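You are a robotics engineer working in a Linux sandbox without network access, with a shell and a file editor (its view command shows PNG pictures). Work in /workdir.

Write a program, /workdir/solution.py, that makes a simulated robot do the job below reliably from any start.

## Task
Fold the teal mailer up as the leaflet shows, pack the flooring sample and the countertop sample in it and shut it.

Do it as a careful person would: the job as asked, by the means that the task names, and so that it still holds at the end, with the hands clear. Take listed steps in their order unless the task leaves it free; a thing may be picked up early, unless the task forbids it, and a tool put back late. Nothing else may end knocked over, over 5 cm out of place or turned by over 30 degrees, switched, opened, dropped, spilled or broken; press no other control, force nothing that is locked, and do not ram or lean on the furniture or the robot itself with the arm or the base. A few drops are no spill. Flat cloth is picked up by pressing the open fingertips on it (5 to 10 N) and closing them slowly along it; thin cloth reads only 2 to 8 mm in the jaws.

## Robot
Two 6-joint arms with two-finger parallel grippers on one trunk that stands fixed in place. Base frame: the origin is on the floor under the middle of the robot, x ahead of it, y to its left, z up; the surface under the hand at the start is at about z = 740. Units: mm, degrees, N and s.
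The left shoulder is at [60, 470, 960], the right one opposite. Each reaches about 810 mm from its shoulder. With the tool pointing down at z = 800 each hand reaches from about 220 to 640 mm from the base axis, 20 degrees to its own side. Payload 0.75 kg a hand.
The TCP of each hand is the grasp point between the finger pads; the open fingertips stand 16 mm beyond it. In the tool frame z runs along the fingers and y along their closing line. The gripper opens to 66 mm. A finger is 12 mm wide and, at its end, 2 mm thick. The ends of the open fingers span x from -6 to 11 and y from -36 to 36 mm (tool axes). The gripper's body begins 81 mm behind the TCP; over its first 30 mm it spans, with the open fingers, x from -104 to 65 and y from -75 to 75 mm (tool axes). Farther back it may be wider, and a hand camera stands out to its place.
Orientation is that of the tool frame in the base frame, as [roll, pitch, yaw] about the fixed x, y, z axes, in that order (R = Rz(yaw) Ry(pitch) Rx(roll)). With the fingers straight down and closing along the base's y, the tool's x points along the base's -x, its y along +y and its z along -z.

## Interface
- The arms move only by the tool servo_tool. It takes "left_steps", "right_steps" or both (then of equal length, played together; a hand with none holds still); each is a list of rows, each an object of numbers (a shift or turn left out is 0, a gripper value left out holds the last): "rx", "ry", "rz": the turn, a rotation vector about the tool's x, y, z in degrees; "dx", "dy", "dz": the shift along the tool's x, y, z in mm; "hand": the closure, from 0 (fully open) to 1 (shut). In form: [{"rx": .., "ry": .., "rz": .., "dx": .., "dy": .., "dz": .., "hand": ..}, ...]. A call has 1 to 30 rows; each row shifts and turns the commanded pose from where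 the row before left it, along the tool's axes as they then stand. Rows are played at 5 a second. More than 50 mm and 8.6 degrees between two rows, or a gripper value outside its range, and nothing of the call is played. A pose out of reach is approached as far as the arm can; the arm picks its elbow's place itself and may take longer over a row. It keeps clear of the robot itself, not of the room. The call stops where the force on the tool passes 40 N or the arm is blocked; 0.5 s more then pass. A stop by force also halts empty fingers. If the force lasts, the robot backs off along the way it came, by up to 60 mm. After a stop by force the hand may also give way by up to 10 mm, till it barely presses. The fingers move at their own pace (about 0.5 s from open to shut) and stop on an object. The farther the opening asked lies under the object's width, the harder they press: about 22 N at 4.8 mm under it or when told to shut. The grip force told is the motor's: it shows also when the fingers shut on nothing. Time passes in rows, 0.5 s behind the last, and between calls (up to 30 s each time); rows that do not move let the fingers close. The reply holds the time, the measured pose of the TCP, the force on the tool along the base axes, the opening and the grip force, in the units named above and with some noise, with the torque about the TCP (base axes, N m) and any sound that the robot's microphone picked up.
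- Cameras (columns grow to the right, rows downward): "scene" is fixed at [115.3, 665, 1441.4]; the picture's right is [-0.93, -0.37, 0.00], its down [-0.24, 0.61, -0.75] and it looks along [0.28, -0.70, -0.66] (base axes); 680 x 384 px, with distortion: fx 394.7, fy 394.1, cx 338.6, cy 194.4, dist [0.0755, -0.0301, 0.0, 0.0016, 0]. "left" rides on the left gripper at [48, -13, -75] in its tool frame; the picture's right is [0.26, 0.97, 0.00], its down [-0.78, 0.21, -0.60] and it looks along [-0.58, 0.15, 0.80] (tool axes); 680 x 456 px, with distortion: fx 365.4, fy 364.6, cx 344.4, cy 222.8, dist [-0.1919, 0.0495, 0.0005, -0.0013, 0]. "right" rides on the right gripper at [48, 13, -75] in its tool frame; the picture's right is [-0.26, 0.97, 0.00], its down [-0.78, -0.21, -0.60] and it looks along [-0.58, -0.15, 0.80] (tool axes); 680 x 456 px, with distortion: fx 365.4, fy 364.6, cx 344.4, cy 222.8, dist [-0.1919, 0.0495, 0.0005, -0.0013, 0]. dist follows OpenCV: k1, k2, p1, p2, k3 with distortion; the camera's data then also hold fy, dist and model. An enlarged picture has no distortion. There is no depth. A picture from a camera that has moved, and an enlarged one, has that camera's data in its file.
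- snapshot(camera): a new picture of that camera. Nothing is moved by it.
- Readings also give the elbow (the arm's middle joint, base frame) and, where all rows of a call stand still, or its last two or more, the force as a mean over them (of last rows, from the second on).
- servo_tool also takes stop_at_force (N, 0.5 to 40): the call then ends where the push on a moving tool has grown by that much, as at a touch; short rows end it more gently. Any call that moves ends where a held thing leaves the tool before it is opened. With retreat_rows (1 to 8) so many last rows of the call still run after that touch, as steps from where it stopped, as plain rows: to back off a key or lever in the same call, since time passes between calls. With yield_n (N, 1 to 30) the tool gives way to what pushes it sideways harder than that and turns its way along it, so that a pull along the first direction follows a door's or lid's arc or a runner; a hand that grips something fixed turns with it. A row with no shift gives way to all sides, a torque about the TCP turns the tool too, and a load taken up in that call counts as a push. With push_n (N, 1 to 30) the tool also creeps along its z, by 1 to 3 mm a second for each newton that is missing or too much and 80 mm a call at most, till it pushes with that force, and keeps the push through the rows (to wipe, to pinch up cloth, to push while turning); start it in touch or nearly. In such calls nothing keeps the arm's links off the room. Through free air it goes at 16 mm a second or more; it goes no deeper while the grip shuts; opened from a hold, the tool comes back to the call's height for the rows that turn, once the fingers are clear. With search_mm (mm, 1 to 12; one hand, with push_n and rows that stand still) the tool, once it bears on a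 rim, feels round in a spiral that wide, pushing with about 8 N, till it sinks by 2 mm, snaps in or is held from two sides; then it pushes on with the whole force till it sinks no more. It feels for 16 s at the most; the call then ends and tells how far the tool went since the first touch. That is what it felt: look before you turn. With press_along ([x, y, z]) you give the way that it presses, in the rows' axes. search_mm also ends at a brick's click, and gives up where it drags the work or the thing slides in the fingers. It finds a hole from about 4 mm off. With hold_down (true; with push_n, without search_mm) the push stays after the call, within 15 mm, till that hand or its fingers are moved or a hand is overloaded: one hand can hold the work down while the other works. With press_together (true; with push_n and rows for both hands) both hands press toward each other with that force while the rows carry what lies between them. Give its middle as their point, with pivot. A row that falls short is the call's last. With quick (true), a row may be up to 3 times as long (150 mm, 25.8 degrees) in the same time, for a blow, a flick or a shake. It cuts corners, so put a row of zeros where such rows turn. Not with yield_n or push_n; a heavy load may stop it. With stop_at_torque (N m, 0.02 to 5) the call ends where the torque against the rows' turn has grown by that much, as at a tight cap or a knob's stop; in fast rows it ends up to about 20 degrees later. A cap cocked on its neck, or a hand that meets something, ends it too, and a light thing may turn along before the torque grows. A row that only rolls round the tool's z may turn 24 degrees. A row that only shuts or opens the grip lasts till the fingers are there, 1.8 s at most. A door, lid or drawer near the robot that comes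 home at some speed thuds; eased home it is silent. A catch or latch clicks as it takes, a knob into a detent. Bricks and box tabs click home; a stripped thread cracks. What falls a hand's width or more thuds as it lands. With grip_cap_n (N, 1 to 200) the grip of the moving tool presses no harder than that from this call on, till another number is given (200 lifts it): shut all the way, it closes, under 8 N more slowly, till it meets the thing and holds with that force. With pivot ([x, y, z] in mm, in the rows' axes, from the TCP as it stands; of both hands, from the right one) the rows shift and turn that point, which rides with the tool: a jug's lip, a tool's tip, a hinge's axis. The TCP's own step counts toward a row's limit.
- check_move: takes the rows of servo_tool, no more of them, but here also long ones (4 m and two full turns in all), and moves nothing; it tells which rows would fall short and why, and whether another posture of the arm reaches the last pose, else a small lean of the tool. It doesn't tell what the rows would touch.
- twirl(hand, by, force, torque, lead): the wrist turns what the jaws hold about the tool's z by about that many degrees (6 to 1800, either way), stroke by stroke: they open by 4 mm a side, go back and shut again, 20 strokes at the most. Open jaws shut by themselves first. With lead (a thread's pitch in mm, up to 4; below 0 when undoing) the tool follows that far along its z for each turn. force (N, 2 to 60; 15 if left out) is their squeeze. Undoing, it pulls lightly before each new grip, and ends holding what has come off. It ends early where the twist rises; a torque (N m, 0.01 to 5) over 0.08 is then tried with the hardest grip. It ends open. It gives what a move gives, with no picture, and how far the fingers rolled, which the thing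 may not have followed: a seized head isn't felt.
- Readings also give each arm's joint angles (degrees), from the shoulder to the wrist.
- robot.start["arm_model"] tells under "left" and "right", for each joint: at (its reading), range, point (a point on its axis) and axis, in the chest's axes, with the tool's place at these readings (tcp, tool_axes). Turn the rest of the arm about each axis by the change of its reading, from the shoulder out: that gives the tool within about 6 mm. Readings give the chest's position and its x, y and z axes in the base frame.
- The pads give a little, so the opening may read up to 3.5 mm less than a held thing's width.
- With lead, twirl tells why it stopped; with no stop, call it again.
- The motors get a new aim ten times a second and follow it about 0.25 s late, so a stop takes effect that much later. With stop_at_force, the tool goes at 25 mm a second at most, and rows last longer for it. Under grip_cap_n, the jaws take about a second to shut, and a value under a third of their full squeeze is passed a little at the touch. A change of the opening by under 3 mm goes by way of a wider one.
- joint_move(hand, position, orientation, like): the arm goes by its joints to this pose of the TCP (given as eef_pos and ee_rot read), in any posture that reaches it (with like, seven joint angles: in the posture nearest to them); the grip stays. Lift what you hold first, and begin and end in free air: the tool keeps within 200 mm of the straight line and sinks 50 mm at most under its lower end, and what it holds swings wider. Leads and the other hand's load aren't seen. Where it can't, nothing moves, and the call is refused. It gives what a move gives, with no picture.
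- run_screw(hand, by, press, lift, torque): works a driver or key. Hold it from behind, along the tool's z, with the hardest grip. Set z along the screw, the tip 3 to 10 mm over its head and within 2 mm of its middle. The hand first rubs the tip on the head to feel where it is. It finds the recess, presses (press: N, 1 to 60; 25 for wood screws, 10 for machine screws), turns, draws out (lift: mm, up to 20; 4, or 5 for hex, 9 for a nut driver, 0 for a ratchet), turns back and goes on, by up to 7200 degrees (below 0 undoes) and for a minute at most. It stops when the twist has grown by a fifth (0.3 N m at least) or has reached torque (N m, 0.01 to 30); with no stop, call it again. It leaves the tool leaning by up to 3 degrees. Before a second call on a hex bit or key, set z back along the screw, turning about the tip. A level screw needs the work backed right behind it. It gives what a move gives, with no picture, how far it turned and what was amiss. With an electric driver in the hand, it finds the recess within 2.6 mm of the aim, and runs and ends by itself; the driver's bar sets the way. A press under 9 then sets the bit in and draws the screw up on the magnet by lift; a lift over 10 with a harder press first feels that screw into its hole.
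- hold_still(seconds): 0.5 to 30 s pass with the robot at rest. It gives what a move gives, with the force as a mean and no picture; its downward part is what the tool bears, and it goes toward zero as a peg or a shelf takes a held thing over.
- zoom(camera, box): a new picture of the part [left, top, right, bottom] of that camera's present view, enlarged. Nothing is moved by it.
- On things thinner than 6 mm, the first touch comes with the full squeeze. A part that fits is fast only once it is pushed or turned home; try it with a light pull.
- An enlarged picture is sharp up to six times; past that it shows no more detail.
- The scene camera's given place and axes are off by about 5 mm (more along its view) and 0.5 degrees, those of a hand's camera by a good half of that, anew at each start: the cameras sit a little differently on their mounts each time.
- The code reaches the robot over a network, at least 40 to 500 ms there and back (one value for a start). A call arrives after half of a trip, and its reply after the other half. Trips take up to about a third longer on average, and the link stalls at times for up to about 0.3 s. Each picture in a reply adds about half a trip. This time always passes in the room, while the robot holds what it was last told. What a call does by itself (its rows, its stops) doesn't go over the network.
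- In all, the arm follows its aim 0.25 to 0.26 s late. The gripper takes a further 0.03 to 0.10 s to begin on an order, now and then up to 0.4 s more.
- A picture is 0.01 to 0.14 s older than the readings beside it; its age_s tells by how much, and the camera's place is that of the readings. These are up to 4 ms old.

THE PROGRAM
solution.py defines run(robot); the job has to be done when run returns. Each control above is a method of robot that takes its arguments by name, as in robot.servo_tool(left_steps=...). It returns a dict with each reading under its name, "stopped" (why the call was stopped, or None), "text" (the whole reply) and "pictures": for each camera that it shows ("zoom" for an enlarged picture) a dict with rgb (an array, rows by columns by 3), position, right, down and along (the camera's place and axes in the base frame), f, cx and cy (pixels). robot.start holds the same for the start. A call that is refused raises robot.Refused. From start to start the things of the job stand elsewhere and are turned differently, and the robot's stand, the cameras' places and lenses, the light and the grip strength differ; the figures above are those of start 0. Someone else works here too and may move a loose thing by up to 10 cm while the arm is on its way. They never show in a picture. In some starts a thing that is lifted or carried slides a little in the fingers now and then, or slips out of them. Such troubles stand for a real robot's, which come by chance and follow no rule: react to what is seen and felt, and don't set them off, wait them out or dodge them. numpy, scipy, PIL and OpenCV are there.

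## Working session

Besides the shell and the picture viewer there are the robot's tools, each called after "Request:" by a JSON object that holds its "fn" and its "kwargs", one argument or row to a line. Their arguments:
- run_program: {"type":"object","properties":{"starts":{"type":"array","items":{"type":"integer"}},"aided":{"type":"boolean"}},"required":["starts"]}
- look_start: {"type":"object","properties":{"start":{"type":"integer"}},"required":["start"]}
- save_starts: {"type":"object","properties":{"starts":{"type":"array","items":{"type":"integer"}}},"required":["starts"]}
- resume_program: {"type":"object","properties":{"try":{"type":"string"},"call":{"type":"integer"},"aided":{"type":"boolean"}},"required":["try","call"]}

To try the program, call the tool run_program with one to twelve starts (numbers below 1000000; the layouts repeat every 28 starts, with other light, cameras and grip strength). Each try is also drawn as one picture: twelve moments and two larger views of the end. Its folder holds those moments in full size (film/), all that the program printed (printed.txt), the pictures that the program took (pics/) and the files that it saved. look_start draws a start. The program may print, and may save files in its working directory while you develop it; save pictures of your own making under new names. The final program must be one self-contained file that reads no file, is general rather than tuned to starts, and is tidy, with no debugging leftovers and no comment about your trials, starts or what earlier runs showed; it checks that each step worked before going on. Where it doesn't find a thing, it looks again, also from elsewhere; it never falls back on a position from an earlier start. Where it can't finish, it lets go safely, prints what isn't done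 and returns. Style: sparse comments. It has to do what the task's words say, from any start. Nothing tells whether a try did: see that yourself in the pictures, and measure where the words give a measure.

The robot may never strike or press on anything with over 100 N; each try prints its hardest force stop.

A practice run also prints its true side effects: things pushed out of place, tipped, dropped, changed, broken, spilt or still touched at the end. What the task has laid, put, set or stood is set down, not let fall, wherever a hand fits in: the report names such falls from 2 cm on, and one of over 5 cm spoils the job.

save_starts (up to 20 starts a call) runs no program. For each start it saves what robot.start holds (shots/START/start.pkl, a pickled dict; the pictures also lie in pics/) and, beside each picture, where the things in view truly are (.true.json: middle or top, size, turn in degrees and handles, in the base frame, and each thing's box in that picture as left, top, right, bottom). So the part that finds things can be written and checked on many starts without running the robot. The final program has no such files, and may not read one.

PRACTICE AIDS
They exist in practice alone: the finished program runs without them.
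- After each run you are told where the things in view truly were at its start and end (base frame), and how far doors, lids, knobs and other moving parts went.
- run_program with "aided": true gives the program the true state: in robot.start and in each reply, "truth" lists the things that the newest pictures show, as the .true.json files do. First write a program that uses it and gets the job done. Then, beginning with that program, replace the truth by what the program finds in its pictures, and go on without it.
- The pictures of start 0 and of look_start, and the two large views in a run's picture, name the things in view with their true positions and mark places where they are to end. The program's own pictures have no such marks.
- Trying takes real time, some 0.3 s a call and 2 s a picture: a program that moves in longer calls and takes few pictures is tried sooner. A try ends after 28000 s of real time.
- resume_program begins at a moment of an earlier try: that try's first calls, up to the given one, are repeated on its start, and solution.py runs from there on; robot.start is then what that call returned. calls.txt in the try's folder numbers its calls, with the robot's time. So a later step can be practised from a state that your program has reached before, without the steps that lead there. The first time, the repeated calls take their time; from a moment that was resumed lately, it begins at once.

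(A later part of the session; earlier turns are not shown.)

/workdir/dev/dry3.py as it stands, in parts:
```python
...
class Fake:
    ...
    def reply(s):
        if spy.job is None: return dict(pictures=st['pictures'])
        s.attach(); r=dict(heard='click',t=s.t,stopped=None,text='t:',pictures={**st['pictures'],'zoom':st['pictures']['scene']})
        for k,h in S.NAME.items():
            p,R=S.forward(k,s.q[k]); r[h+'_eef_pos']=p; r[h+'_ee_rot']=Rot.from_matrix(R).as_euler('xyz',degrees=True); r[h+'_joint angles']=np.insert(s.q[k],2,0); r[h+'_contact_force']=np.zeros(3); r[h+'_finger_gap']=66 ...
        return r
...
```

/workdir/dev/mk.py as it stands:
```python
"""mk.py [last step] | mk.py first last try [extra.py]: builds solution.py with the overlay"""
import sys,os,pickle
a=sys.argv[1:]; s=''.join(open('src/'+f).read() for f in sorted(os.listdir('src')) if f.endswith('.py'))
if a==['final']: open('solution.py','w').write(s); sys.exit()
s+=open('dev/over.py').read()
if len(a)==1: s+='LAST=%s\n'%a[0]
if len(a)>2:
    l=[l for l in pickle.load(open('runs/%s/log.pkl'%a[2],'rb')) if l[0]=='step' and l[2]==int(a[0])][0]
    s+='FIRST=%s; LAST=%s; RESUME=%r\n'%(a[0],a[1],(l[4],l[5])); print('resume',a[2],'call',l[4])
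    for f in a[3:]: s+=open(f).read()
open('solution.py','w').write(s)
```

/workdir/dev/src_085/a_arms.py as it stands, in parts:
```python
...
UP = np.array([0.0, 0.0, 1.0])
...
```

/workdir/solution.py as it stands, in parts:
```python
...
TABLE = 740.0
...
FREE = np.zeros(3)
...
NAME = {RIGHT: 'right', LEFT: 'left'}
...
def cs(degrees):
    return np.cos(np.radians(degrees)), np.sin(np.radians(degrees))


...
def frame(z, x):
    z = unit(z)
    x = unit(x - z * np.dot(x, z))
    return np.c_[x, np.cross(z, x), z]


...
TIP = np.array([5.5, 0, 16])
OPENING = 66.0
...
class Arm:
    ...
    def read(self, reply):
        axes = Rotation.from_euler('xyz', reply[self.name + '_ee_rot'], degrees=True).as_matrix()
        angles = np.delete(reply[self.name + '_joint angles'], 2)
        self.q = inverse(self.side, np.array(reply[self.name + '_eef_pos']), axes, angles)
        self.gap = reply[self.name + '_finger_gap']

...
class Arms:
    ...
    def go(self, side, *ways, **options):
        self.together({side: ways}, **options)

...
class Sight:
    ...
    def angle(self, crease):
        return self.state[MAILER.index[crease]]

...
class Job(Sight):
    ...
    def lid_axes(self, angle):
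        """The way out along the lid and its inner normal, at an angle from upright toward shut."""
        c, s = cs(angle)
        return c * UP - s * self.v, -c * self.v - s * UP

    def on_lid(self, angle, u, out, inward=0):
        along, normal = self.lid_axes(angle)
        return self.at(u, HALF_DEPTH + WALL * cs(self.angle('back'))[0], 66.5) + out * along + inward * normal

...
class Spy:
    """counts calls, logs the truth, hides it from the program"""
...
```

```bash
cd /workdir && python3 dev/lg.py '085_start92' m 689 708 both | cut -c1-230; python3 dev/lg.py '085_start92' m 775 795 both | cut -c1-230; python3 dev/lg.py '085_start92' f 680 795 | cut -c1-200; cat dev/g1.py
```

```text
== 085_start92
689 t1147 M343,6,741/-89/0  -> [15 right wing]
690 fold_wing>hold_front R(341,9,221 e3,0,1 F-1,3,-3 g65.7) L(-23,-60,135 e-2,-1,-4 F-8,-3,-0 g42.7) M343,6,741/-89/0 f=87 b=84 l=-7 t=61 Rfe=90 Rbe=90 Ro=90 Rr=91 Ri=88 Lfe=90 Lbe=90 Lo=90 Lr=92 Li=88  
694 fold_wing>hold_front R(340,10,222 e3,0,2 F-1,3,-2 g65.7) L(-13,-60,49 e-3,-3,-2 F-6,-3,4 g42.7) M343,6,741/-89/0   
695 wing>hold_front>settle R(340,10,222 e3,0,2 F-0,3,-2 g65.7) L(-9,-57,51 e1,0,-0 F-7,-4,2 g42.7) M343,6,741/-89/0   
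696 >hold_front>pinch>grip R(340,10,222 e3,1,2 F0,3,-2 g65.7) L(-9,-57,51 e1,1,-0 F-6,-4,1 g2.5) M344,6,742/-90/0   
697 _wing>hold_front>press R(340,10,222 e3,1,2 F0,3,-1 g65.7) L(-9,-57,50 e0,-0,-0 F6,0,18 g2.5) M344,6,742/-90/0   
698 >hold_front>press>calm R(340,10,222 e3,1,2 F-1,3,-2 g65.7) L(-9,-57,50 e-0,0,-0 F1,-0,12 g2.5) M344,6,741/-90/0   
699 fold_wing>sweep_wing R(115,125,99 e3,-4,-7 F3,-7,4 g65.7) L(-9,-57,50 e0,0,-0 F2,-1,12 g2.5) M344,6,741/-90/0 Rw=1  
700 fold_wing>sweep_wing R(66,67,113 e10,6,-6 F13,-5,4 g38.1) L(-12,-52,51 e-3,4,-0 F-4,1,13 g2.5) M348,14,741/-85/0 l=-4 Rw=99  
701 fold_wing>sweep_wing R(61,74,112 e12,7,-6 F11,-2,3 g11.4) L(-13,-51,50 e-4,5,-0 F-5,1,14 g3.0) M350,17,742/-83/1 l=5 Rw=105  
702 fold_wing>sweep_wing R(147,64,146 e2,-3,-7 F-3,7,-4 g65.4) L(-12,-53,50 e-3,4,-0 F-3,1,13 g2.9) M348,15,742/-84/0 f=88 b=86 Rw=61  
703 fold_wing>release R(148,63,147 e2,-4,-7 F-4,6,-4 g65.4) L(-33,-59,112 e-1,-1,-4 F9,4,-4 g30.0) M344,8,741/-89/0 l=-6  
704 look_at_lid>stand_back R(341,5,216 e4,-4,-4 F-1,6,-2 g65.4) L(-335,10,219 e-2,-2,-1 F1,1,-5 g64.9) M344,8,741/-89/0   
   707 !! the wing sprang back fold_wing>look_at_lid>look
708 old_wing>withdraw>rest R(266,-23,166 e2,-1,-4 F5,-6,-1 g65.4) L(-260,-20,169 e-4,-3,-1 F-5,-5,-2 g64.9) M344,8,741/-89/0   
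== 085_start92
775 t1333 M344,17,741/-85/0  -> [16 left wing]
776 fold_wing>hold_front R(23,-65,133 e3,-7,-6 F8,-5,0 g41.9) L(-324,33,220 e-3,-0,-0 F1,2,-3 g63.3) M344,17,741/-85/0 f=89 b=90 l=-11 t=60 Rfe=90 Rbe=90 Ro=90 Rr=91 Ri=89 Rw=90 Lfe=90 Lbe=90 Lo=90 Lr=91 Li=88  
780 fold_wing>hold_front R(11,-66,45 e1,-8,-6 F7,-4,3 g41.9) L(-323,34,220 e-3,0,0 F1,3,-3 g63.3) M344,17,741/-85/0   
781 wing>hold_front>settle R(10,-59,50 e0,-1,-1 F-0,-1,-5 g41.9) L(-323,34,220 e-3,0,0 F0,2,-2 g63.3) M344,17,741/-85/0   
782 >hold_front>pinch>grip R(9,-57,53 e-1,0,2 F-5,4,0 g2.5) L(-323,34,221 e-3,0,1 F1,3,-2 g63.3) M341,18,742/-86/1   
783 _wing>hold_front>press R(10,-58,51 e2,-1,-2 F1,-1,15 g2.5) L(-323,35,221 e-3,0,1 F1,3,-1 g63.3) M341,16,742/-85/0   
784 >hold_front>press>calm R(11,-58,51 e2,-1,-2 F-0,1,6 g2.5) L(-323,35,221 e-3,0,1 F2,2,-2 g63.3) M340,16,742/-85/0   
785 fold_wing>sweep_wing R(11,-58,51 e2,-1,-2 F-3,2,10 g2.5) L(-136,123,113 e-24,-1,7 F-3,-7,3 g63.3) M340,16,742/-85/0   
786 fold_wing>sweep_wing R(11,-58,51 e2,-1,-2 F-2,1,9 g2.5) L(-115,122,102 e-4,-2,-4 F-4,-7,4 g63.3) M340,16,742/-85/0   
787 fold_wing>sweep_wing R(12,-58,52 e3,-0,-2 F4,-1,10 g2.5) L(-66,63,116 e-10,7,-3 F-11,-3,5 g37.8) M342,14,741/-87/0 l=23 Lw=20  
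788 fold_wing>sweep_wing R(12,-58,52 e3,-1,-2 F2,-0,10 g2.5) L(-54,64,114 e-5,2,-4 F-3,-5,3 g9.0) M342,14,742/-87/0 l=10 Lw=21  
789 fold_wing>sweep_wing R(10,-62,51 e1,-5,-2 F1,-0,9 g2.7) L(-149,59,149 e-3,-2,-5 F4,7,-5 g64.9) M335,20,743/-82/1 f=91 b=91 l=4 Rw=86 Lw=18  
790 fold_wing>release R(35,-64,115 e3,-5,-4 F-8,5,-4 g30.3) L(-149,59,149 e-4,-2,-4 F3,7,-4 g64.9) M335,19,741/-83/0 l=-2 t=52  
791 look_at_lid>stand_back R(351,-21,217 e2,-5,-3 F0,1,-5 g63.8) L(-325,34,218 e-5,-0,-2 F0,-0,-5 g64.9) M335,19,741/-83/0   
   794 !! the wing sprang back fold_wing>look_at_lid>look
795 old_wing>withdraw>rest R(272,-48,166 e-0,-5,-4 F4,-6,-1 g63.8) L(-247,17,170 e-2,-1,0 F-6,-4,-2 g64.9) M335,19,741/-83/0   
== 085_start92
   689 tuck>done>look_at_lid>look -0.3,-1.3,-0.0 hits 567 0.98
689 t1147 M343,6,741/-89/0  -> [15 right wing]
   693 old_front>still_there>look -1.3,-2.0,-0.1 hits 407 1.00
   707 fold_wing>look_at_lid>look -0.7,-1.8,0.3 hits 556 0.97
   707 !! the wing sprang back fold_wing>look_at_lid>look
   711 fold_wing>look -0.7,-1.7,0.3 hits 484 0.98
   715 old_front>still_there>look -1.4,-2.1,0.3 hits 342 0.98
   730 fold_wing>look_at_lid>look -1.0,-1.6,-0.2 hits 576 0.97
   730 !! the wing sprang back fold_wing>look_at_lid>look
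   734 fold_wing>look -0.2,-1.1,-0.4 hits 497 0.97
   738 old_front>still_there>look -0.7,-1.3,-0.5 hits 364 0.97
   753 fold_wing>look_at_lid>look -0.9,-1.8,0.2 hits 596 0.98
   753 !! the wing sprang back fold_wing>look_at_lid>look
   757 fold_wing>look 0.0,-1.3,-0.2 hits 446 0.86
   761 old_front>still_there>look 0.1,-1.4,-0.5 hits 314 0.85
   775 fold_wing>look_at_lid>look -0.8,-1.9,-0.3 hits 578 0.96 Rw 95/90
775 t1333 M344,17,741/-85/0  -> [16 left wing]
   779 old_front>still_there>look -0.2,-1.5,-0.0 hits 268 0.86 Rw 94/90
   794 fold_wing>look_at_lid>look -0.4,-1.8,0.4 hits 541 0.98 Rw 91/86
   794 !! the wing sprang back fold_wing>look_at_lid>look
import sys,glob; sys.path.insert(0,'dev')
from lg import *
for d in sorted(glob.glob('runs/'+sys.argv[1])):
    d=d[5:]; R=read(d); rows=[]
    mv=[(l,T) for l,T in R if l[0]=='move']
    for i,(l,T) in enumerate(mv):
        if 'sweep_wing' in [n for n,_ in l[8]] and 'sweep_wing' not in [n for n,_ in mv[i-1][0][8]]:
            h=l[4][0]; A0=tang(mv[i-1][1]); k=('wing',h); s='%s %d %s lid%.0f w0=%.0f'%(d[-2:],l[1],'LR'[h>0],A0['back']+A0['lid']-90,A0[k])
            for l2,T2 in mv[i:i+3]:
                a=l2[5][h]; A=tang(T2); s+=' | %s g%.0f w%.0f l%.0f t%.0f'%(f3(elocal(l2[6],a[0])),a[3],A[k],A['back']+A['lid']-90,A['tuck'])
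            print(s)
```

View /workdir/runs/085_start92/film.png

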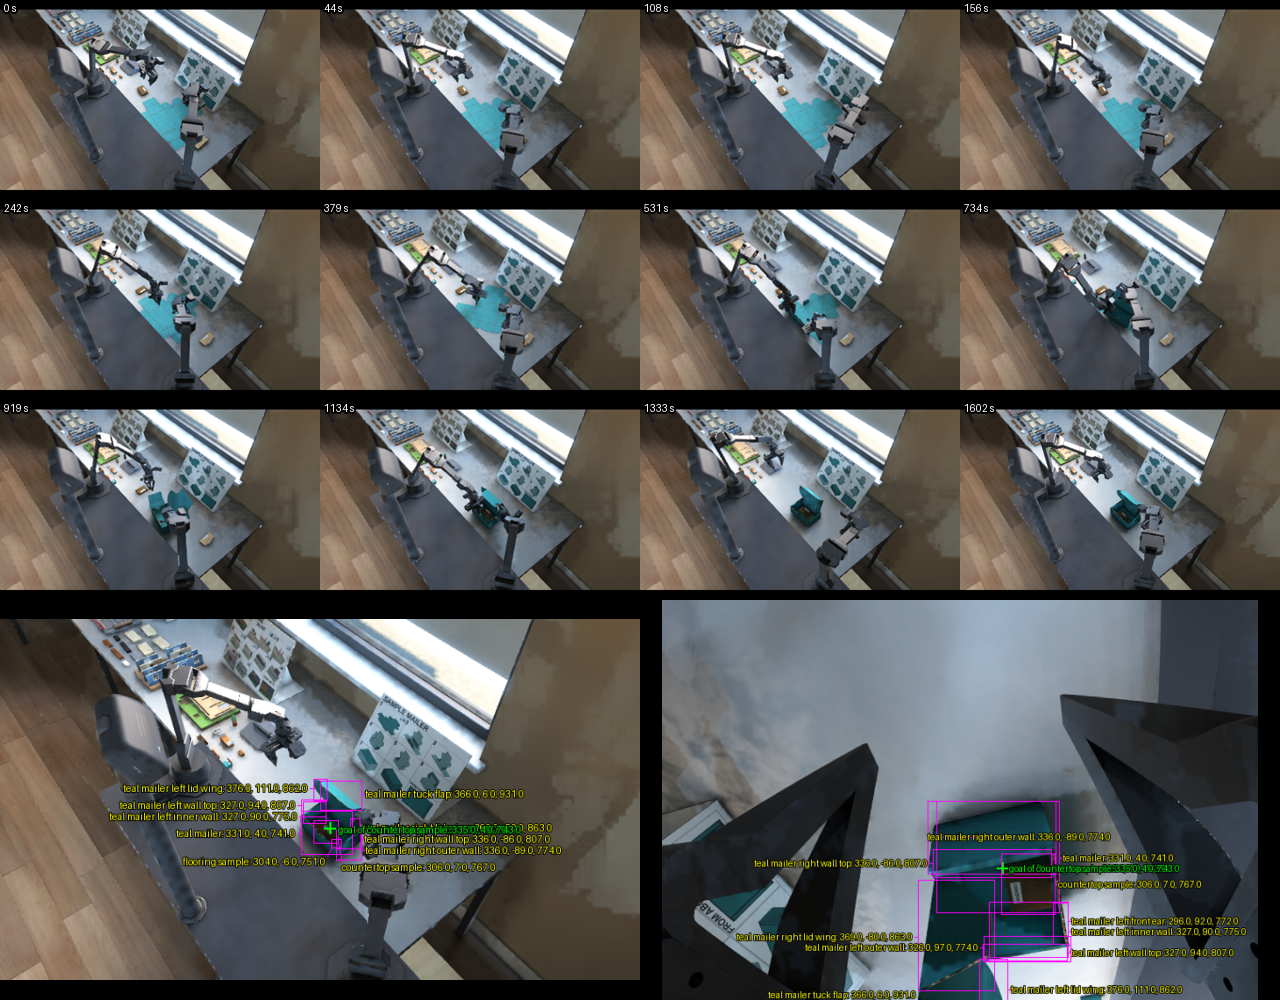

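```bash
cd /workdir && grep -n -i -B1 -A3 "wing\|'lid'\|'tuck'" src/b_vision.py | cut -c1-220; cat src/a_arms.py
```

```text
18-        'back': ('floor', (0, 56.6), (0, 1), symmetric([(90, 56.6), (90, 121.8)])),
19:        'lid': ('back', (0, 121.8), (0, 1), symmetric([(81.8, 121.8), (81.8, 231)])),
20:        'tuck': ('lid', (0, 231), (0, 1), symmetric([(77, 231), (77, 270), (70.3, 283), (56, 290)])),
21-    }
22-    for side in NAME:
23-        for name, parent, crease, outline in (
--
28-            ('inner', ('rim', side), 165, [(165, -53.8), (226, -51.2), (226, 51.2), (165, 53.8)]),
29:            ('wing', 'lid', 81.8, [(81.8, 125), (100, 129), (122.5, 149.5), (136.5, 169), (136.5, 204), (81.8, 225)]),
30-        ):
31-            panels[name, side] = parent, (side * crease, 0), (side, 0), outline if side > 0 else mirrored(outline)[::-1]
32-    return panels
"""Folds the teal mailer, packs the two samples in it and shuts it.

Units are mm, degrees and N. Points on the mailer are (u, v, z) from the middle of its floor:
u to the right, v toward the lid, z up from the table. A side is +1 (right) or -1 (left).
"""
from collections import namedtuple
from contextlib import suppress

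import cv2
import numpy as np
from scipy.spatial.transform import Rotation

TABLE = 740.0
PLATE_EDGE, PLATE_TOP = 180.0, 833.0
UP = np.array([0.0, 0.0, 1.0])
FREE = np.zeros(3)
RIGHT, LEFT = 1, -1
NAME = {RIGHT: 'right', LEFT: 'left'}


class Failed(Exception):
    """A step did not work out."""


# ---------------------------------------------------------------- geometry

def unit(v):
    v = np.asarray(v, float)
    return v / np.linalg.norm(v)


def cs(degrees):
    return np.cos(np.radians(degrees)), np.sin(np.radians(degrees))


def turn(vector):
    """The rotation matrix of a rotation vector in degrees."""
    return cv2.Rodrigues(np.radians(np.asarray(vector, float)))[0]


def rot(axis, degrees):
    return turn(unit(axis) * degrees)


def frame(z, x):
    z = unit(z)
    x = unit(x - z * np.dot(x, z))
    return np.c_[x, np.cross(z, x), z]


def wrap(degrees, period=360):
    return (degrees + period / 2) % period - period / 2


# ---------------------------------------------------------------- arms

UPPER_ARM, FOREARM, HAND_LENGTH = np.array([59.55, 0, 300]), 300.0, 199.8
FLANGE = np.array([[0.0, 0, 1], [0, 1, 0], [-1, 0, 0]])
TIP = np.array([5.5, 0, 16])
OPENING = 66.0
# The joints' give under a load (degrees per N m), their sag and their friction (degrees).
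GIVE = np.array([.2, .2, .16, .8, .42, 1])
SAG = np.array([0, .16, .13, 0, 0, 0])
FRICTION = np.array([.2, .42, .2, .22, .3, .25])

# A waypoint of the fingertips; what is left as None stays as it was.
Way = namedtuple('Way', 'point axes gap force', defaults=(None, None, None))
Row = namedtuple('Row', 'point axes gap')


def shoulder(side):
    return np.array([60, -470 * side, 960.0])


def links(side, q):
    """The elbow, the wrist and the tool's axes at joint angles q."""
    axes = turn((0, 0, side * q[0])) @ turn((0, q[1], 0))
    elbow = shoulder(side) + axes @ UPPER_ARM
    axes = axes @ turn((0, q[2] - 90, 0))
    wrist = elbow + axes[:, 0] * FOREARM
    return elbow, wrist, axes @ turn((side * q[3], 0, 0)) @ turn((0, q[4], 0)) @ turn((side * q[5], 0, 0)) @ FLANGE


def forward(side, q):
    _, wrist, axes = links(side, q)
    return wrist + axes[:, 2] * HAND_LENGTH, axes


def inverse(side, point, axes, near):
    w = point - axes[:, 2] * HAND_LENGTH - shoulder(side)
    upper, crank = np.linalg.norm(UPPER_ARM), np.arctan2(UPPER_ARM[0], UPPER_ARM[2])
    bend = np.arccos(np.clip((w @ w - upper ** 2 - FOREARM ** 2) / (2 * upper * FOREARM), -1, 1))
    lean = np.arctan2(np.hypot(*w[:2]), w[2]) - np.arctan2(FOREARM * np.sin(bend), upper + FOREARM * np.cos(bend))
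    waist, q2, q3 = np.degrees([np.arctan2(w[1], w[0]), lean - crank, bend + crank])
    m = (turn((0, 0, waist)) @ turn((0, q2 + q3 - 90, 0))).T @ axes @ FLANGE.T
    q4, q5, q6 = np.degrees([np.arctan2(m[1, 0], -m[2, 0]), np.arccos(np.clip(m[0, 0], -1, 1)),
                             np.arctan2(m[0, 1], m[0, 2])])
    postures = [near + wrap(np.array([side * waist, q2, q3, side * (q4 + flip), sign * q5, side * (q6 + flip)]) - near)
                for sign, flip in ((1, 0), (-1, 180))]
    return min(postures, key=lambda q: np.abs(q - near).sum())


def base_shift(side, offsets, error):
    """How far an arm's base is off, given its joints' offsets and its tool's error over the middle of the table."""
    q = np.array([54, 45, 75, 0, 60, 54.0])
    return error + forward(side, q)[0] - forward(side, q + offsets)[0]


def gravity(q):
    """The torque of the arm's weight on each joint, in N m."""
    (c2, s2), (c3, s3), (c5, s5) = cs(q[1]), cs(q[1] + q[2] - 90), cs(q[4])
    at_elbow = 1.325 * FOREARM * c3 + 71 * (c3 * c5 - s3 * s5 * cs(q[3])[0])
    return .00981 * np.array([0, 2.18 * (UPPER_ARM[0] * c2 + UPPER_ARM[2] * s2) + at_elbow, at_elbow, 0, 0, 0])


class Arm:
    """One arm: where its fingertips are, and the commands that bring its soft joints to an aim."""

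    def __init__(self, side, reply):
        self.side, self.name = side, NAME[side]
        self.tip = TIP
        self.offsets, self.shift = np.zeros(6), np.zeros(3)
        self.read(reply)
        self.opening = min(self.gap, OPENING)
        self.aim = self.q.copy()
        self.slack, self.bias, self.load = np.zeros((3, 6))
        self.command = self.row()

    def read(self, reply):
        axes = Rotation.from_euler('xyz', reply[self.name + '_ee_rot'], degrees=True).as_matrix()
        angles = np.delete(reply[self.name + '_joint angles'], 2)
        self.q = inverse(self.side, np.array(reply[self.name + '_eef_pos']), axes, angles)
        self.gap = reply[self.name + '_finger_gap']

    def pose(self, q):
        point, axes = forward(self.side, q + self.offsets)
        return point + self.shift + axes @ self.tip, axes

    @property
    def point(self):
        return self.pose(self.q)[0]

    @property
    def goal(self):
        return self.pose(self.aim)[0]

    @property
    def axes(self):
        return self.pose(self.aim)[1]

    def joints(self, point, axes, near):
        return inverse(self.side, point - self.shift - axes @ self.tip, axes, near + self.offsets) - self.offsets

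    def stay(self):
        """Takes the place that the fingertips have got to as their aim."""
        self.aim = self.joints(self.point, self.axes, self.aim)
        return self.point

    def row(self):
        weight = gravity(self.aim)
        lead = self.slack * (FRICTION + .1 * np.abs(weight)) - SAG * weight + self.load + self.bias
        return Row(*forward(self.side, self.aim + lead), self.opening)

    def torques(self, q, force):
        point = self.pose(q)[0]
        return np.array([(self.pose(q + .01 * d)[0] - point) @ force for d in np.eye(6)]) / np.radians(10)

    def path(self, end, end_axes, step, swing_step):
        """Joint angles along a straight line; the wrist rolls the long way round where its range asks for it."""
        start, axes = self.pose(self.aim)
        swing = Rotation.align_vectors(end_axes[:, 2], axes[:, 2])[0].as_rotvec(degrees=True)
        short = Rotation.from_matrix((turn(swing) @ axes).T @ end_axes).as_rotvec(degrees=True)[2]
        paths = []
        for twist in (short, short - 360 * np.sign(short)):
            count = np.ceil(max(1, np.linalg.norm(end - start) / step, np.linalg.norm([*swing, twist]) / swing_step))
            path = [self.aim]
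            for t in np.arange(1, count + 1) / count:
                between = turn(swing * t) @ axes @ turn((0, 0, twist * t))
                path.append(self.joints(start + (end - start) * t, between, path[-1]))
            paths.append(np.array(path[1:]))
            if np.abs(paths[-1]).max() < 174:
                break
        return min(paths, key=lambda path: np.abs(path).max())

    def rows(self, ways, step, swing_step):
        rows = []
        for way in (Way(*w) for w in ways):
            path = self.path(np.asarray(way.point, float), self.axes if way.axes is None else way.axes, step, swing_step)
            gaps = np.linspace(self.opening, self.opening if way.gap is None else way.gap, len(path) + 1)[1:]
            for q, gap in zip(path, gaps):
                load = self.load if way.force is None else GIVE * self.torques(q, way.force)
                growth = (load - self.load) * ((load - self.load) * load > 0)
                self.slack = np.clip(self.slack + (q - self.aim + growth) / .12, -1, 1)
                self.bias = self.bias * np.exp(-np.abs(q - self.aim).max() / 8)
                self.aim, self.load, self.opening = q, load, gap
                rows.append(self.row())
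        return rows

    def spheres(self):
        """Spheres (x, y, z, radius) that cover the arm, to mask it in pictures."""
        elbow, wrist, axes = links(self.side, self.q + self.offsets)
        arm = [(*p, 48) for p in np.r_[np.linspace(shoulder(self.side), elbow, 8), np.linspace(elbow, wrist, 8)]]
        hand = [(0, 0, z, 45) for z in (-170, -130)] + [(-75, 0, -120, 38), (55, 0, -82, 26)]
        hand += [(0, y, -90, 28) for y in range(-60, 61, 30)]
        hand += [(5.5 - .06 * s, k * (self.gap / 2 + 1 + .25 * s), 16 - s, 7 + .3 * s)
                 for s in (0, 5, 11, 18, 26, 36, 48, 62) for k in (1, -1)]
        hand = np.array(hand)
        return np.r_[arm, np.c_[wrist + (hand[:, :3] + UP * HAND_LENGTH) @ axes.T, hand[:, 3]]] + [*self.shift, 0]


class Arms:
    """Plays waypoints on both arms. Indexed by side."""

    def __init__(self, robot):
        self.robot = robot
        self.reply = robot.start
        self.arm = {side: Arm(side, robot.start) for side in NAME}
        self.heard = ''

    def __getitem__(self, side):
        return self.arm[side]

    def take(self, reply):
        self.reply = reply
        self.heard += reply.get('heard') or ''
        for arm in self.arm.values():
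            arm.read(reply)

    def sync(self):
        """Sets both commanded poses anew, as any stop resets them."""
        for _ in range(3):
            stops = []
            for arm in self.arm.values():
                angles = Rotation.from_matrix(arm.command.axes).as_euler('xyz', degrees=True)
                with suppress(self.robot.Refused):
                    self.take(self.robot.joint_move(hand=arm.name, position=arm.command.point.tolist(),
                                                    orientation=angles.tolist(), like=self.reply[arm.name + '_joint angles']))
                    stops.append(self.reply['stopped'])
            if not any(stops):
                break

    def steps(self, side, rows):
        steps, last = [], self[side].command
        for row in rows:
            shift = last.axes.T @ (row.point - last.point)
            spin = Rotation.from_matrix(last.axes.T @ row.axes).as_rotvec(degrees=True)
            steps.append(dict(zip(('dx', 'dy', 'dz', 'rx', 'ry', 'rz'), map(float, (*shift, *spin))),
                              hand=float(np.clip(1 - row.gap / OPENING, 0, 1))))
            last = row
        return steps

    def within_limits(self, side, rows):
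        out = [self[side].command]
        for row in rows:
            last = out[-1]
            spin = Rotation.from_matrix(last.axes.T @ row.axes).as_rotvec(degrees=True)
            count = int(max(np.linalg.norm(row.point - last.point) / 49, np.linalg.norm(spin) / 8.5)) + 1
            out += [Row(last.point + (row.point - last.point) * t, last.axes @ turn(spin * t), row.gap)
                    for t in np.arange(1, count + 1) / count]
        return out[1:]

    def play(self, rows, rest=0, **options):
        rows = {side: self.within_limits(side, r) for side, r in rows.items()}
        count = max(map(len, rows.values())) + rest
        rows = {side: r + r[-1:] * (count - len(r)) for side, r in rows.items()}
        done = 0
        while done < count:
            steps = {NAME[side] + '_steps': self.steps(side, r[done:done + 30]) for side, r in rows.items()}
            try:
                self.take(self.robot.servo_tool(**steps, **options))
            except self.robot.Refused as refusal:
                self.halt(str(refusal))
            stop = self.reply['stopped']
            if stop and 'held thing' not in stop:
                self.halt(stop)
            done = done + int(stop.split()[3]) if stop else min(done + 30, count)
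            for side, r in rows.items():
                self[side].command = r[done - 1]
            if stop:
                self.sync()
            if 'out of reach' in self.reply['text']:
                self.halt('out of reach')

    def halt(self, why):
        for arm in self.arm.values():
            arm.aim, arm.opening = arm.q.copy(), arm.command.gap
            arm.slack, arm.bias, arm.load = np.zeros((3, 6))
            arm.command = arm.row()
        self.sync()
        raise Failed('an arm was stopped: ' + why)

    def together(self, ways, step=30, swing=5.5, rest=0, **options):
        self.play({side: self[side].rows(w, step, swing) for side, w in ways.items()}, rest, **options)

    def go(self, side, *ways, **options):
        self.together({side: ways}, **options)

    def settle(self, side, tries=3, tolerance=.8):
        """Takes up what the joints' friction has left of the way to the aim."""
        arm = self[side]
        for _ in range(tries):
            if np.linalg.norm(arm.point - arm.goal) <= tolerance:
                break
            error = arm.aim - arm.q
            off = np.abs(error) > .06
            arm.bias = arm.bias + error * off * np.where(arm.slack * np.sign(error) > .6, 1, .5)
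            arm.slack = np.where(off, np.sign(error), arm.slack)
            self.play({side: [arm.row()]})

    def calm(self, side):
        """Centres the command in the friction band, so that a resting arm does not creep."""
        self[side].slack = np.zeros(6)
        self.play({side: [self[side].row()]})

    def grip(self, side, gap=0, rest=3):
        self[side].opening = gap
        self.play({side: [self[side].row()]}, rest, grip_cap_n=200)

    def pinch(self, side):
        self.grip(side)
        if self[side].gap < .8:
            raise Failed('the fingers missed the card')

    def press(self, side, force):
        self.go(side, (self[side].stay(), None, None, -force * UP))
        self.calm(side)

    def land(self, sides, force, step=2.5):
        """Lowers the fingertips till they sink no more, and presses them down."""
        start = {side: self[side].goal for side in sides}
        sinking = list(sides)
        for k in range(1, 14):
            height = {side: self[side].point[2] for side in sinking}
            self.together({side: [(start[side] - UP * k * step,)] for side in sinking})
            sinking = [side for side in sinking if k == 1 or height[side] - self[side].point[2] > .45 * step]
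            if not sinking:
                break
        self.together({side: [(self[side].stay(), None, None, -force * UP)] for side in sides})

    def skim(self, side, end, height=1.4):
        """Moves a fingertip along just over the table, where it would stick if it touched."""
        arm, extra = self[side], 0
        spots = list(np.linspace(arm.goal, end, 7))
        for _ in range(20):
            self.go(side, (np.r_[spots[0][:2], TABLE + height + extra], None, None, FREE))
            missing = TABLE + height - arm.point[2]
            extra += .7 * missing
            if extra < -8:
                raise Failed('the finger got on top of the card')
            if abs(missing) < .9:
                spots.pop(0)
            if not spots:
                break

    def release(self, side, gap=30, back=70):
        """Opens the fingers and draws them back."""
        arm = self[side]
        point = arm.goal
        self.go(side, (point, None, None, FREE), (point, None, gap), (point,), (point,), (point - arm.axes[:, 2] * back,))

    def lift(self, *sides, height=90):
        self.together({side: [(self[side].goal + 3 * UP, None, None, FREE), (np.r_[self[side].goal[:2], TABLE + height],)]
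                       for side in sides})

    def wait(self, seconds):
        self.take(self.robot.hold_still(seconds=seconds))
```

```bash
cd /workdir && cat > dev/x_wing.py <<'EOF'
def _loc(s,p): return np.array([(p-s.at(0,0,0))@s.u,(p-s.at(0,0,0))@s.v,p[2]-TABLE])
def _say(s,side,tag):
    T=s.robot.T; s.TT={**getattr(s,'TT',{}),**T}; T=s.TT; g=lambda n:T['teal mailer '+n]['now']; m=T['teal mailer']; a=s.arms[side]
    F=np.array(s.arms.reply[a.name+'_contact_force']); e=a.point-a.goal
    print('%s %s tip%s e%s F%s g%.0f wing %.0f lid %.0f back %.0f M%.0f,%.0f/%.1f'%(NAME[side][0],tag,_loc(s,a.point).round(),np.round([e@s.u,e@s.v,e[2]]),np.round([F@s.u,F@s.v,F[2]]),a.gap,g(NAME[side]+' lid wing'),g('lid')+g('back wall')-90,g('back wall'),*m['centre'][:2],m['yaw']))
EOF
cat > dev/x_w1.py <<'EOF'
def sweep_wing(self, side):
    self.arms[side].tip = TIP
    along, (c, s) = self.lid_axes(-5)[0], cs(60)
    axes = frame(-c * along - s * side * self.u, along)
    def at(t, gap=OPENING, back=0):
        u, inward = np.interp(t, (35, 75, 150, 171), (42, 37, 36, 33)) * np.array(cs(t))
        out = np.interp(t, (35, 75), (45, 52))
        return self.on_lid(-5, side * (81.8 + u), out, inward + 2 - gap / 2) - back * axes[:, 2], axes, gap
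    print('state',self.state[[0,1,5]],self.angle('back'),self.angle('lid'))
    self.arms.go(side, (*at(-45, back=70), FREE), at(-45), swing=7); _say(self,side,-45)
    for t in (-5,15,30,45,60,75,90): self.arms.go(side,at(t),step=10); _say(self,side,t)
    for t in (105,120,135): self.arms.go(side,at(t, 37 * cs(t)[1] + 12),step=10); _say(self,side,t)
    self.arms.go(side, at(150, 24), at(163, 15), at(171, 10), rest=25); _say(self,side,171)
    self.arms.go(side, at(160, 22), at(140, 38), at(120, 52), at(100, 62), at(85, back=70), step=15); _say(self,side,'end')
Job.sweep_wing=sweep_wing
_until=Job.until
def until(s,what,action,done=None,tries=4):
    try: _until(s,what,action,done,1 if 'wing' in what else tries)
    except Failed as e: print(e)
Job.until=until
EOF
python3 dev/mk.py 15 16 085_start92 dev/x_wing.py dev/x_w1.py; python3 -c "import ast;ast.parse(open('solution.py').read())"
```

```text
resume 085_start92 call 686
```

Request:
{"fn": "resume_program", "kwargs": {
  "try": "085_start92",
  "call": 686,
  "aided": true
}}

```text
start 92: the program ran to its end; ended at 1167 s after 10 calls; force stops 0; side effects: mailer front is still touched; mailer right dust is still touched; picture: runs/086_start92/film.png
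truly, at the start (base frame, mm): teal mailer middle [297.0, -21.0, 741.0], turned -98.0 degrees; flooring sample middle [379.0, -299.0, 748.0], turned -175.0 degrees; teal mailer inside top [301.0, -21.0, 743.0], turned -98.0 degrees; countertop sample middle [347.0, 301.0, 748.0], turned 83.0 degrees; teal mailer right back ear middle [367.0, -147.0, 741.0], turned to 0.0 degrees (shut 90.0, open 0.0); teal mailer right lid wing middle [456.0, -152.0, 741.0], turned to 0.0 degrees (shut 90.0, open 0.0); teal mailer right wall top middle [273.0, -181.0, 741.0], turned to 0.0 degrees (shut 90.0, open 0.0); teal mailer right outer wall middle [278.0, -145.0, 741.0], turned to -0.0 degrees (shut 90.0, open 0.0); teal mailer right inner wall middle [268.0, -216.0, 741.0], turned to 0.0 degrees (shut 90.0, open 0.0); teal mailer back wall middle [385.0, -34.0, 741.0], turned to -0.0 degrees (shut 90.0, open 0.0); teal mailer lid middle [472.0, -47.0, 741.0], turned to -0.0 degrees (shut 90.0, open 0.0); teal mailer right front ear middle [193.0, -122.0, 741.0], turned to -0.0 degrees (shut 90.0, open 0.0); teal mailer left front ear middle [227.0, 106.0, 741.0], turned to -0.0 degrees (shut 90.0, open 0.0); teal mailer left outer wall middle [316.0, 104.0, 741.0], turned to -0.0 degrees (shut 90.0, open 0.0); teal mailer left wall top middle [321.0, 139.0, 741.0], turned to 0.0 degrees (shut 90.0, open 0.0); teal mailer tuck flap middle [554.0, -59.0, 741.0], turned to -0.0 degrees (shut 90.0, open 0.0)
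truly, at the end (base frame, mm): teal mailer middle [345.0, 6.0, 741.0], turned -89.0 degrees; flooring sample middle [344.0, -2.0, 751.0], turned 92.0 degrees; teal mailer inside top [349.0, 6.0, 743.0], turned -89.0 degrees; countertop sample middle [347.0, 11.0, 767.0], turned 91.0 degrees; teal mailer front wall middle [287.0, 6.0, 774.0], turned to 87.3 degrees (shut 90.0, open 0.0); teal mailer right lid wing middle [420.0, -99.0, 860.0], turned to 2.1 degrees (shut 90.0, open 0.0); teal mailer left front ear middle [311.0, 96.0, 774.0], turned to 89.5 degrees (shut 90.0, open 0.0); teal mailer left wall top middle [344.0, 97.0, 806.0], turned to 91.7 degrees (shut 90.0, open 0.0); teal mailer left inner wall middle [344.0, 93.0, 774.0], turned to 87.7 degrees (shut 90.0, open 0.0); teal mailer left outer wall middle [344.0, 100.0, 774.0], turned to 89.5 degrees (shut 90.0, open 0.0); teal mailer right front ear middle [313.0, -84.0, 774.0], turned to 89.5 degrees (shut 90.0, open 0.0); teal mailer right back ear middle [380.0, -84.0, 775.0], turned to 89.5 degrees (shut 90.0, open 0.0); teal mailer left back ear middle [379.0, 97.0, 775.0], turned to 89.5 degrees (shut 90.0, open 0.0); teal mailer back wall middle [405.0, 7.0, 774.0], turned to 84.4 degrees (shut 90.0, open 0.0); teal mailer right inner wall middle [346.0, -80.0, 774.0], turned to 88.3 degrees (shut 90.0, open 0.0); teal mailer right wall top middle [346.0, -84.0, 806.0], turned to 91.0 degrees (shut 90.0, open 0.0)
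truly, parts that move: teal mailer right back ear turns from 90 (shut) to 0 (open) degrees: 0 at the start, 0 to 172 on the way, 89.5 at the end; teal mailer right lid wing turns from 90 (shut) to 0 (open) degrees: 0 at the start, 0 to 2.1 on the way, 2.1 at the end; teal mailer right wall top turns from 90 (shut) to 0 (open) degrees: 0 at the start, -0.2 to 98.2 on the way, 91 at the end; teal mailer right outer wall turns from 90 (shut) to 0 (open) degrees: -0 at the start, -0.2 to 90.8 on the way, 89.5 at the end; teal mailer right inner wall turns from 90 (shut) to 0 (open) degrees: 0 at the start, 0 to 101.6 on the way, 88.3 at the end; teal mailer back wall turns from 90 (shut) to 0 (open) degrees: -0 at the start, -0.2 to 92.1 on the way, 84.4 at the end; teal mailer lid turns from 90 (shut) to 0 (open) degrees: -0 at the start, -60.2 to 2.5 on the way, -7.8 at the end; teal mailer right front ear turns from 90 (shut) to 0 (open) degrees: -0 at the start, -32 to 172 on the way, 89.5 at the end
state [338.6   2.  -89.9] 83.12909681600729 -5.632141417853309
CRASH KeyError('teal mailer lid') [('<lambda>', 1722), ('fold_wing', 1616), ('until', 1824), ('until', 940), ('action', 1609), ('sweep_wing', 1816), ('_say', 1806), ('<lambda>', 1804)]
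real 34 t 1167
```

```bash
cd /workdir && sed -i "s/g=lambda n:T\['teal mailer '+n\]\['now'\]/g=lambda n:T.get('teal mailer '+n,{}).get('now',np.nan)/" dev/x_wing.py && cat >> dev/x_wing.py <<'EOF'
_see=Spy.see
def see(s,r):
    old=getattr(s,'T',{}); _see(s,r); s.T={**old,**s.T}
Spy.see=see
EOF
python3 dev/mk.py 15 16 085_start92 dev/x_wing.py dev/x_w1.py; python3 -c "import ast;ast.parse(open('solution.py').read())"; ls runs | tail -3; cat dev/x_wing.py | cut -c1-150
```

```text
resume 085_start92 call 686
085_start92
085_start93
086_start92
def _loc(s,p): return np.array([(p-s.at(0,0,0))@s.u,(p-s.at(0,0,0))@s.v,p[2]-TABLE])
def _say(s,side,tag):
    T=s.robot.T; s.TT={**getattr(s,'TT',{}),**T}; T=s.TT; g=lambda n:T.get('teal mailer '+n,{}).get('now',np.nan); m=T['teal mailer']; a=s.arms[side]
    F=np.array(s.arms.reply[a.name+'_contact_force']); e=a.point-a.goal
    print('%s %s tip%s e%s F%s g%.0f wing %.0f lid %.0f back %.0f M%.0f,%.0f/%.1f'%(NAME[side][0],tag,_loc(s,a.point).round(),np.round([e@s.u,e@s.v,e[
_see=Spy.see
def see(s,r):
    old=getattr(s,'T',{}); _see(s,r); s.T={**old,**s.T}
Spy.see=see
```

Request:
{"fn": "resume_program", "kwargs": {
  "try": "085_start92",
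  "call": 686,
  "aided": true
}}

```text
start 92: the program ran to its end; ended at 1244 s after 54 calls; force stops 0; side effects: none; picture: runs/087_start92/film.png
truly, at the start (base frame, mm): teal mailer middle [297.0, -21.0, 741.0], turned -98.0 degrees; flooring sample middle [379.0, -299.0, 748.0], turned -175.0 degrees; teal mailer inside top [301.0, -21.0, 743.0], turned -98.0 degrees; countertop sample middle [347.0, 301.0, 748.0], turned 83.0 degrees; teal mailer right back ear middle [367.0, -147.0, 741.0], turned to 0.0 degrees (shut 90.0, open 0.0); teal mailer right lid wing middle [456.0, -152.0, 741.0], turned to 0.0 degrees (shut 90.0, open 0.0); teal mailer right wall top middle [273.0, -181.0, 741.0], turned to 0.0 degrees (shut 90.0, open 0.0); teal mailer right outer wall middle [278.0, -145.0, 741.0], turned to -0.0 degrees (shut 90.0, open 0.0); teal mailer right inner wall middle [268.0, -216.0, 741.0], turned to 0.0 degrees (shut 90.0, open 0.0); teal mailer back wall middle [385.0, -34.0, 741.0], turned to -0.0 degrees (shut 90.0, open 0.0); teal mailer lid middle [472.0, -47.0, 741.0], turned to -0.0 degrees (shut 90.0, open 0.0); teal mailer right front ear middle [193.0, -122.0, 741.0], turned to -0.0 degrees (shut 90.0, open 0.0); teal mailer left front ear middle [227.0, 106.0, 741.0], turned to -0.0 degrees (shut 90.0, open 0.0); teal mailer left outer wall middle [316.0, 104.0, 741.0], turned to -0.0 degrees (shut 90.0, open 0.0); teal mailer left wall top middle [321.0, 139.0, 741.0], turned to 0.0 degrees (shut 90.0, open 0.0); teal mailer tuck flap middle [554.0, -59.0, 741.0], turned to -0.0 degrees (shut 90.0, open 0.0)
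truly, at the end (base frame, mm): teal mailer middle [345.0, 6.0, 741.0], turned -89.0 degrees; flooring sample middle [344.0, -2.0, 751.0], turned 91.0 degrees; teal mailer inside top [349.0, 6.0, 743.0], turned -89.0 degrees; countertop sample middle [347.0, 11.0, 767.0], turned 91.0 degrees; teal mailer left lid wing middle [399.0, 87.0, 866.0], turned to 94.0 degrees (shut 90.0, open 0.0); teal mailer right lid wing middle [401.0, -75.0, 866.0], turned to 91.3 degrees (shut 90.0, open 0.0); teal mailer left wall top middle [344.0, 96.0, 806.0], turned to 91.5 degrees (shut 90.0, open 0.0); model steps middle [295.0, 535.0, 748.0], turned -90.0 degrees; teal mailer right wall top middle [346.0, -84.0, 806.0], turned to 91.0 degrees (shut 90.0, open 0.0); model bed middle [210.0, 515.0, 753.0], turned -90.0 degrees; teal mailer left outer wall middle [344.0, 99.0, 774.0], turned to 89.5 degrees (shut 90.0, open 0.0); teal mailer left back ear middle [378.0, 96.0, 775.0], turned to 89.5 degrees (shut 90.0, open 0.0); teal mailer right outer wall middle [346.0, -88.0, 774.0], turned to 89.5 degrees (shut 90.0, open 0.0); teal mailer left inner wall middle [344.0, 92.0, 774.0], turned to 87.8 degrees (shut 90.0, open 0.0); teal mailer left front ear middle [311.0, 96.0, 774.0], turned to 89.5 degrees (shut 90.0, open 0.0); teal mailer right back ear middle [380.0, -84.0, 775.0], turned to 89.5 degrees (shut 90.0, open 0.0)
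truly, parts that move: teal mailer right back ear turns from 90 (shut) to 0 (open) degrees: 0 at the start, 0 to 89.5 on the way, 89.5 at the end; teal mailer right lid wing turns from 90 (shut) to 0 (open) degrees: 0 at the start, 0 to 164.7 on the way, 91.3 at the end; teal mailer right wall top turns from 90 (shut) to 0 (open) degrees: 0 at the start, 0 to 91.1 on the way, 91 at the end; teal mailer right outer wall turns from 90 (shut) to 0 (open) degrees: -0 at the start, -0 to 89.6 on the way, 89.5 at the end; teal mailer right inner wall turns from 90 (shut) to 0 (open) degrees: 0 at the start, 0 to 88.4 on the way, 88.4 at the end; teal mailer back wall turns from 90 (shut) to 0 (open) degrees: -0 at the start, -0 to 86.5 on the way, 84.6 at the end; teal mailer lid turns from 90 (shut) to 0 (open) degrees: -0 at the start, -11.2 to 1.1 on the way, -11.2 at the end; teal mailer right front ear turns from 90 (shut) to 0 (open) degrees: -0 at the start, -0 to 89.5 on the way, 89.5 at the end
p[128. 100. 101.] e[ 4. -2. -7.] F[-3.  9. -6.] g66 wing 11 lid -13 back 84 M345,6/-90.0
r 15 tip[127.  86. 103.] e[ 5. -2. -7.] F[-1. 10. -6.] g65 wing 21 lid -13 back 84 M345,6/-90.0
r 30 tip[122.  76. 104.] e[ 4. -2. -7.] F[-1. 10. -6.] g66 wing 34 lid -13 back 84 M345,6/-90.0
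r 45 tip[115.  68. 107.] e[ 5. -2. -6.] F[-1.  9. -5.] g66 wing 48 lid -13 back 84 M345,6/-90.0
r 60 tip[106.  63. 108.] e[ 5. -2. -8.] F[-0.  7. -6.] g66 wing 61 lid -13 back 84 M345,6/-90.0
r 75 tip[ 96.  63. 113.] e[ 5. -0. -6.] F[ 2.  0. -5.] g66 wing 74 lid -10 back 84 M345,6/-90.0
r 90 tip[ 87.  62. 113.] e[ 5. -0. -6.] F[ 5. -6.  4.] g66 wing 85 lid -11 back 84 M344,6/-90.0
r 105 tip[ 77.  53. 112.] e[ 5. -2. -8.] F[-2.  9. -6.] g48 wing 97 lid -10 back 84 M344,6/-90.0
r 120 tip[ 69.  55. 113.] e[ 5. -1. -6.] F[ 7. -5.  3.] g44 wing 108 lid -10 back 84 M345,7/-89.0
r 135 tip[ 61.  58. 113.] e[ 5. -2. -6.] F[ 7. -7.  2.] g38 wing 121 lid -9 back 84 M345,7/-89.0
r 171 tip[ 55.  66. 112.] e[ 5.  0. -7.] F[ 5. -5.  2.] g10 wing 165 lid -8 back 84 M345,7/-89.0
r end tip[149.  62. 147.] e[ 4. -3. -7.] F[-3.  8. -5.] g65 wing 91 lid -6 back 86 M345,7/-89.0
state [341.7   3.4 -89.4] 85.69938569184791 -10.148554535326161
l -45 tip[-116.  124.  100.] e[-4. -2. -6.] F[-5. -7.  3.] g66 wing 0 lid -15 back 86 M345,6/-89.0
l -5 tip[-128.   99.  102.] e[-4. -1. -6.] F[ 3.  8. -5.] g66 wing 8 lid -15 back 86 M345,6/-89.0
l 15 tip[-127.   87.  103.] e[-5.  1. -6.] F[ 1. 10. -6.] g66 wing 15 lid -15 back 86 M345,6/-89.0
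l 30 tip[-123.   77.  104.] e[-5.  1. -6.] F[ 1.  9. -6.] g66 wing 26 lid -15 back 86 M345,6/-89.0
l 45 tip[-117.   68.  105.] e[-6.  0. -7.] F[ 1.  9. -6.] g66 wing 40 lid -15 back 86 M345,6/-89.0
l 60 tip[-107.   63.  109.] e[-6.  0. -6.] F[ 1.  9. -5.] g66 wing 55 lid -2 back 86 M345,6/-89.0
l 75 tip[-96.  62. 113.] e[-5.  0. -6.] F[-2. -1. -5.] g66 wing 72 lid -7 back 86 M345,6/-89.0
l 90 tip[-87.  60. 113.] e[-5.  0. -5.] F[-7. -5.  4.] g66 wing 86 lid -8 back 86 M345,6/-89.0
l 105 tip[-77.  52. 113.] e[-5. -1. -7.] F[ 2.  8. -5.] g48 wing 99 lid -8 back 86 M345,6/-89.0
l 120 tip[-67.  55. 115.] e[-3.  1. -5.] F[-6. -6.  4.] g44 wing 114 lid -11 back 86 M345,6/-89.0
l 135 tip[-60.  58. 114.] e[-4.  0. -5.] F[-7. -7.  2.] g38 wing 125 lid -13 back 85 M345,6/-89.0
l 171 tip[-54.  66. 113.] e[-4.  2. -6.] F[-5. -4.  2.] g10 wing 165 lid -9 back 85 M345,6/-89.0
l end tip[-149.   61.  150.] e[-3. -2. -4.] F[ 3.  7. -4.] g65 wing 94 lid -9 back 85 M345,6/-89.0
real 190 t 1243
```

```bash
cd /workdir && cat > dev/x_w2.py <<'EOF'
import random,os
def sweep_wing(self, side):
    V=VARIANT
    self.arms[side].tip = TIP
    along, (c, s) = self.lid_axes(-5)[0], cs(60)
    axes = frame(-c * along - s * side * self.u, along)
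    err=V.get('du',0)*side*self.u+V.get('dv',0)*self.v+V.get('dz',0)*UP
    def at(t, gap=OPENING, back=0):
        u, inward = np.interp(t, (35, 75, 150, 171), V.get('r',(42, 37, 36, 33))) * np.array(cs(t))
        out = np.interp(t, (35, 75), V.get('out',(45, 52)))
        return self.on_lid(-5, side * (81.8 + u), out, inward + 2 - gap / 2) - back * axes[:, 2]+err, axes, gap
    self.arms.go(side, (*at(-45, back=70), FREE), at(-45), swing=7)
    self.arms.go(side, *map(at, (-25, -5, 15, 30, 45, 60, 75, 90)), step=V['step']); _say(self,side,90) if V.get('split') else 0
    self.arms.go(side, *[at(t, 37 * cs(t)[1] + 12) for t in (105, 120, 135)], step=V['step']); _say(self,side,135)
    self.arms.go(side, at(150, 24), at(163, 15), at(171, 10), rest=25); _say(self,side,171)
    self.arms.go(side, at(160, 22), at(140, 38), at(120, 52), at(100, 62), at(85, back=70), step=15); _say(self,side,'end')
Job.sweep_wing=sweep_wing
_until=Job.until
def until(s,what,action,done=None,tries=4):
    try: _until(s,what,action,done,1 if 'wing' in what else tries)
    except Failed as e: print(e)
Job.until=until
VARIANT=dict(step=10,split=1)
EOF
python3 dev/mk.py 15 16 085_start92 dev/x_wing.py dev/x_w2.py
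```

```text
resume 085_start92 call 686
```

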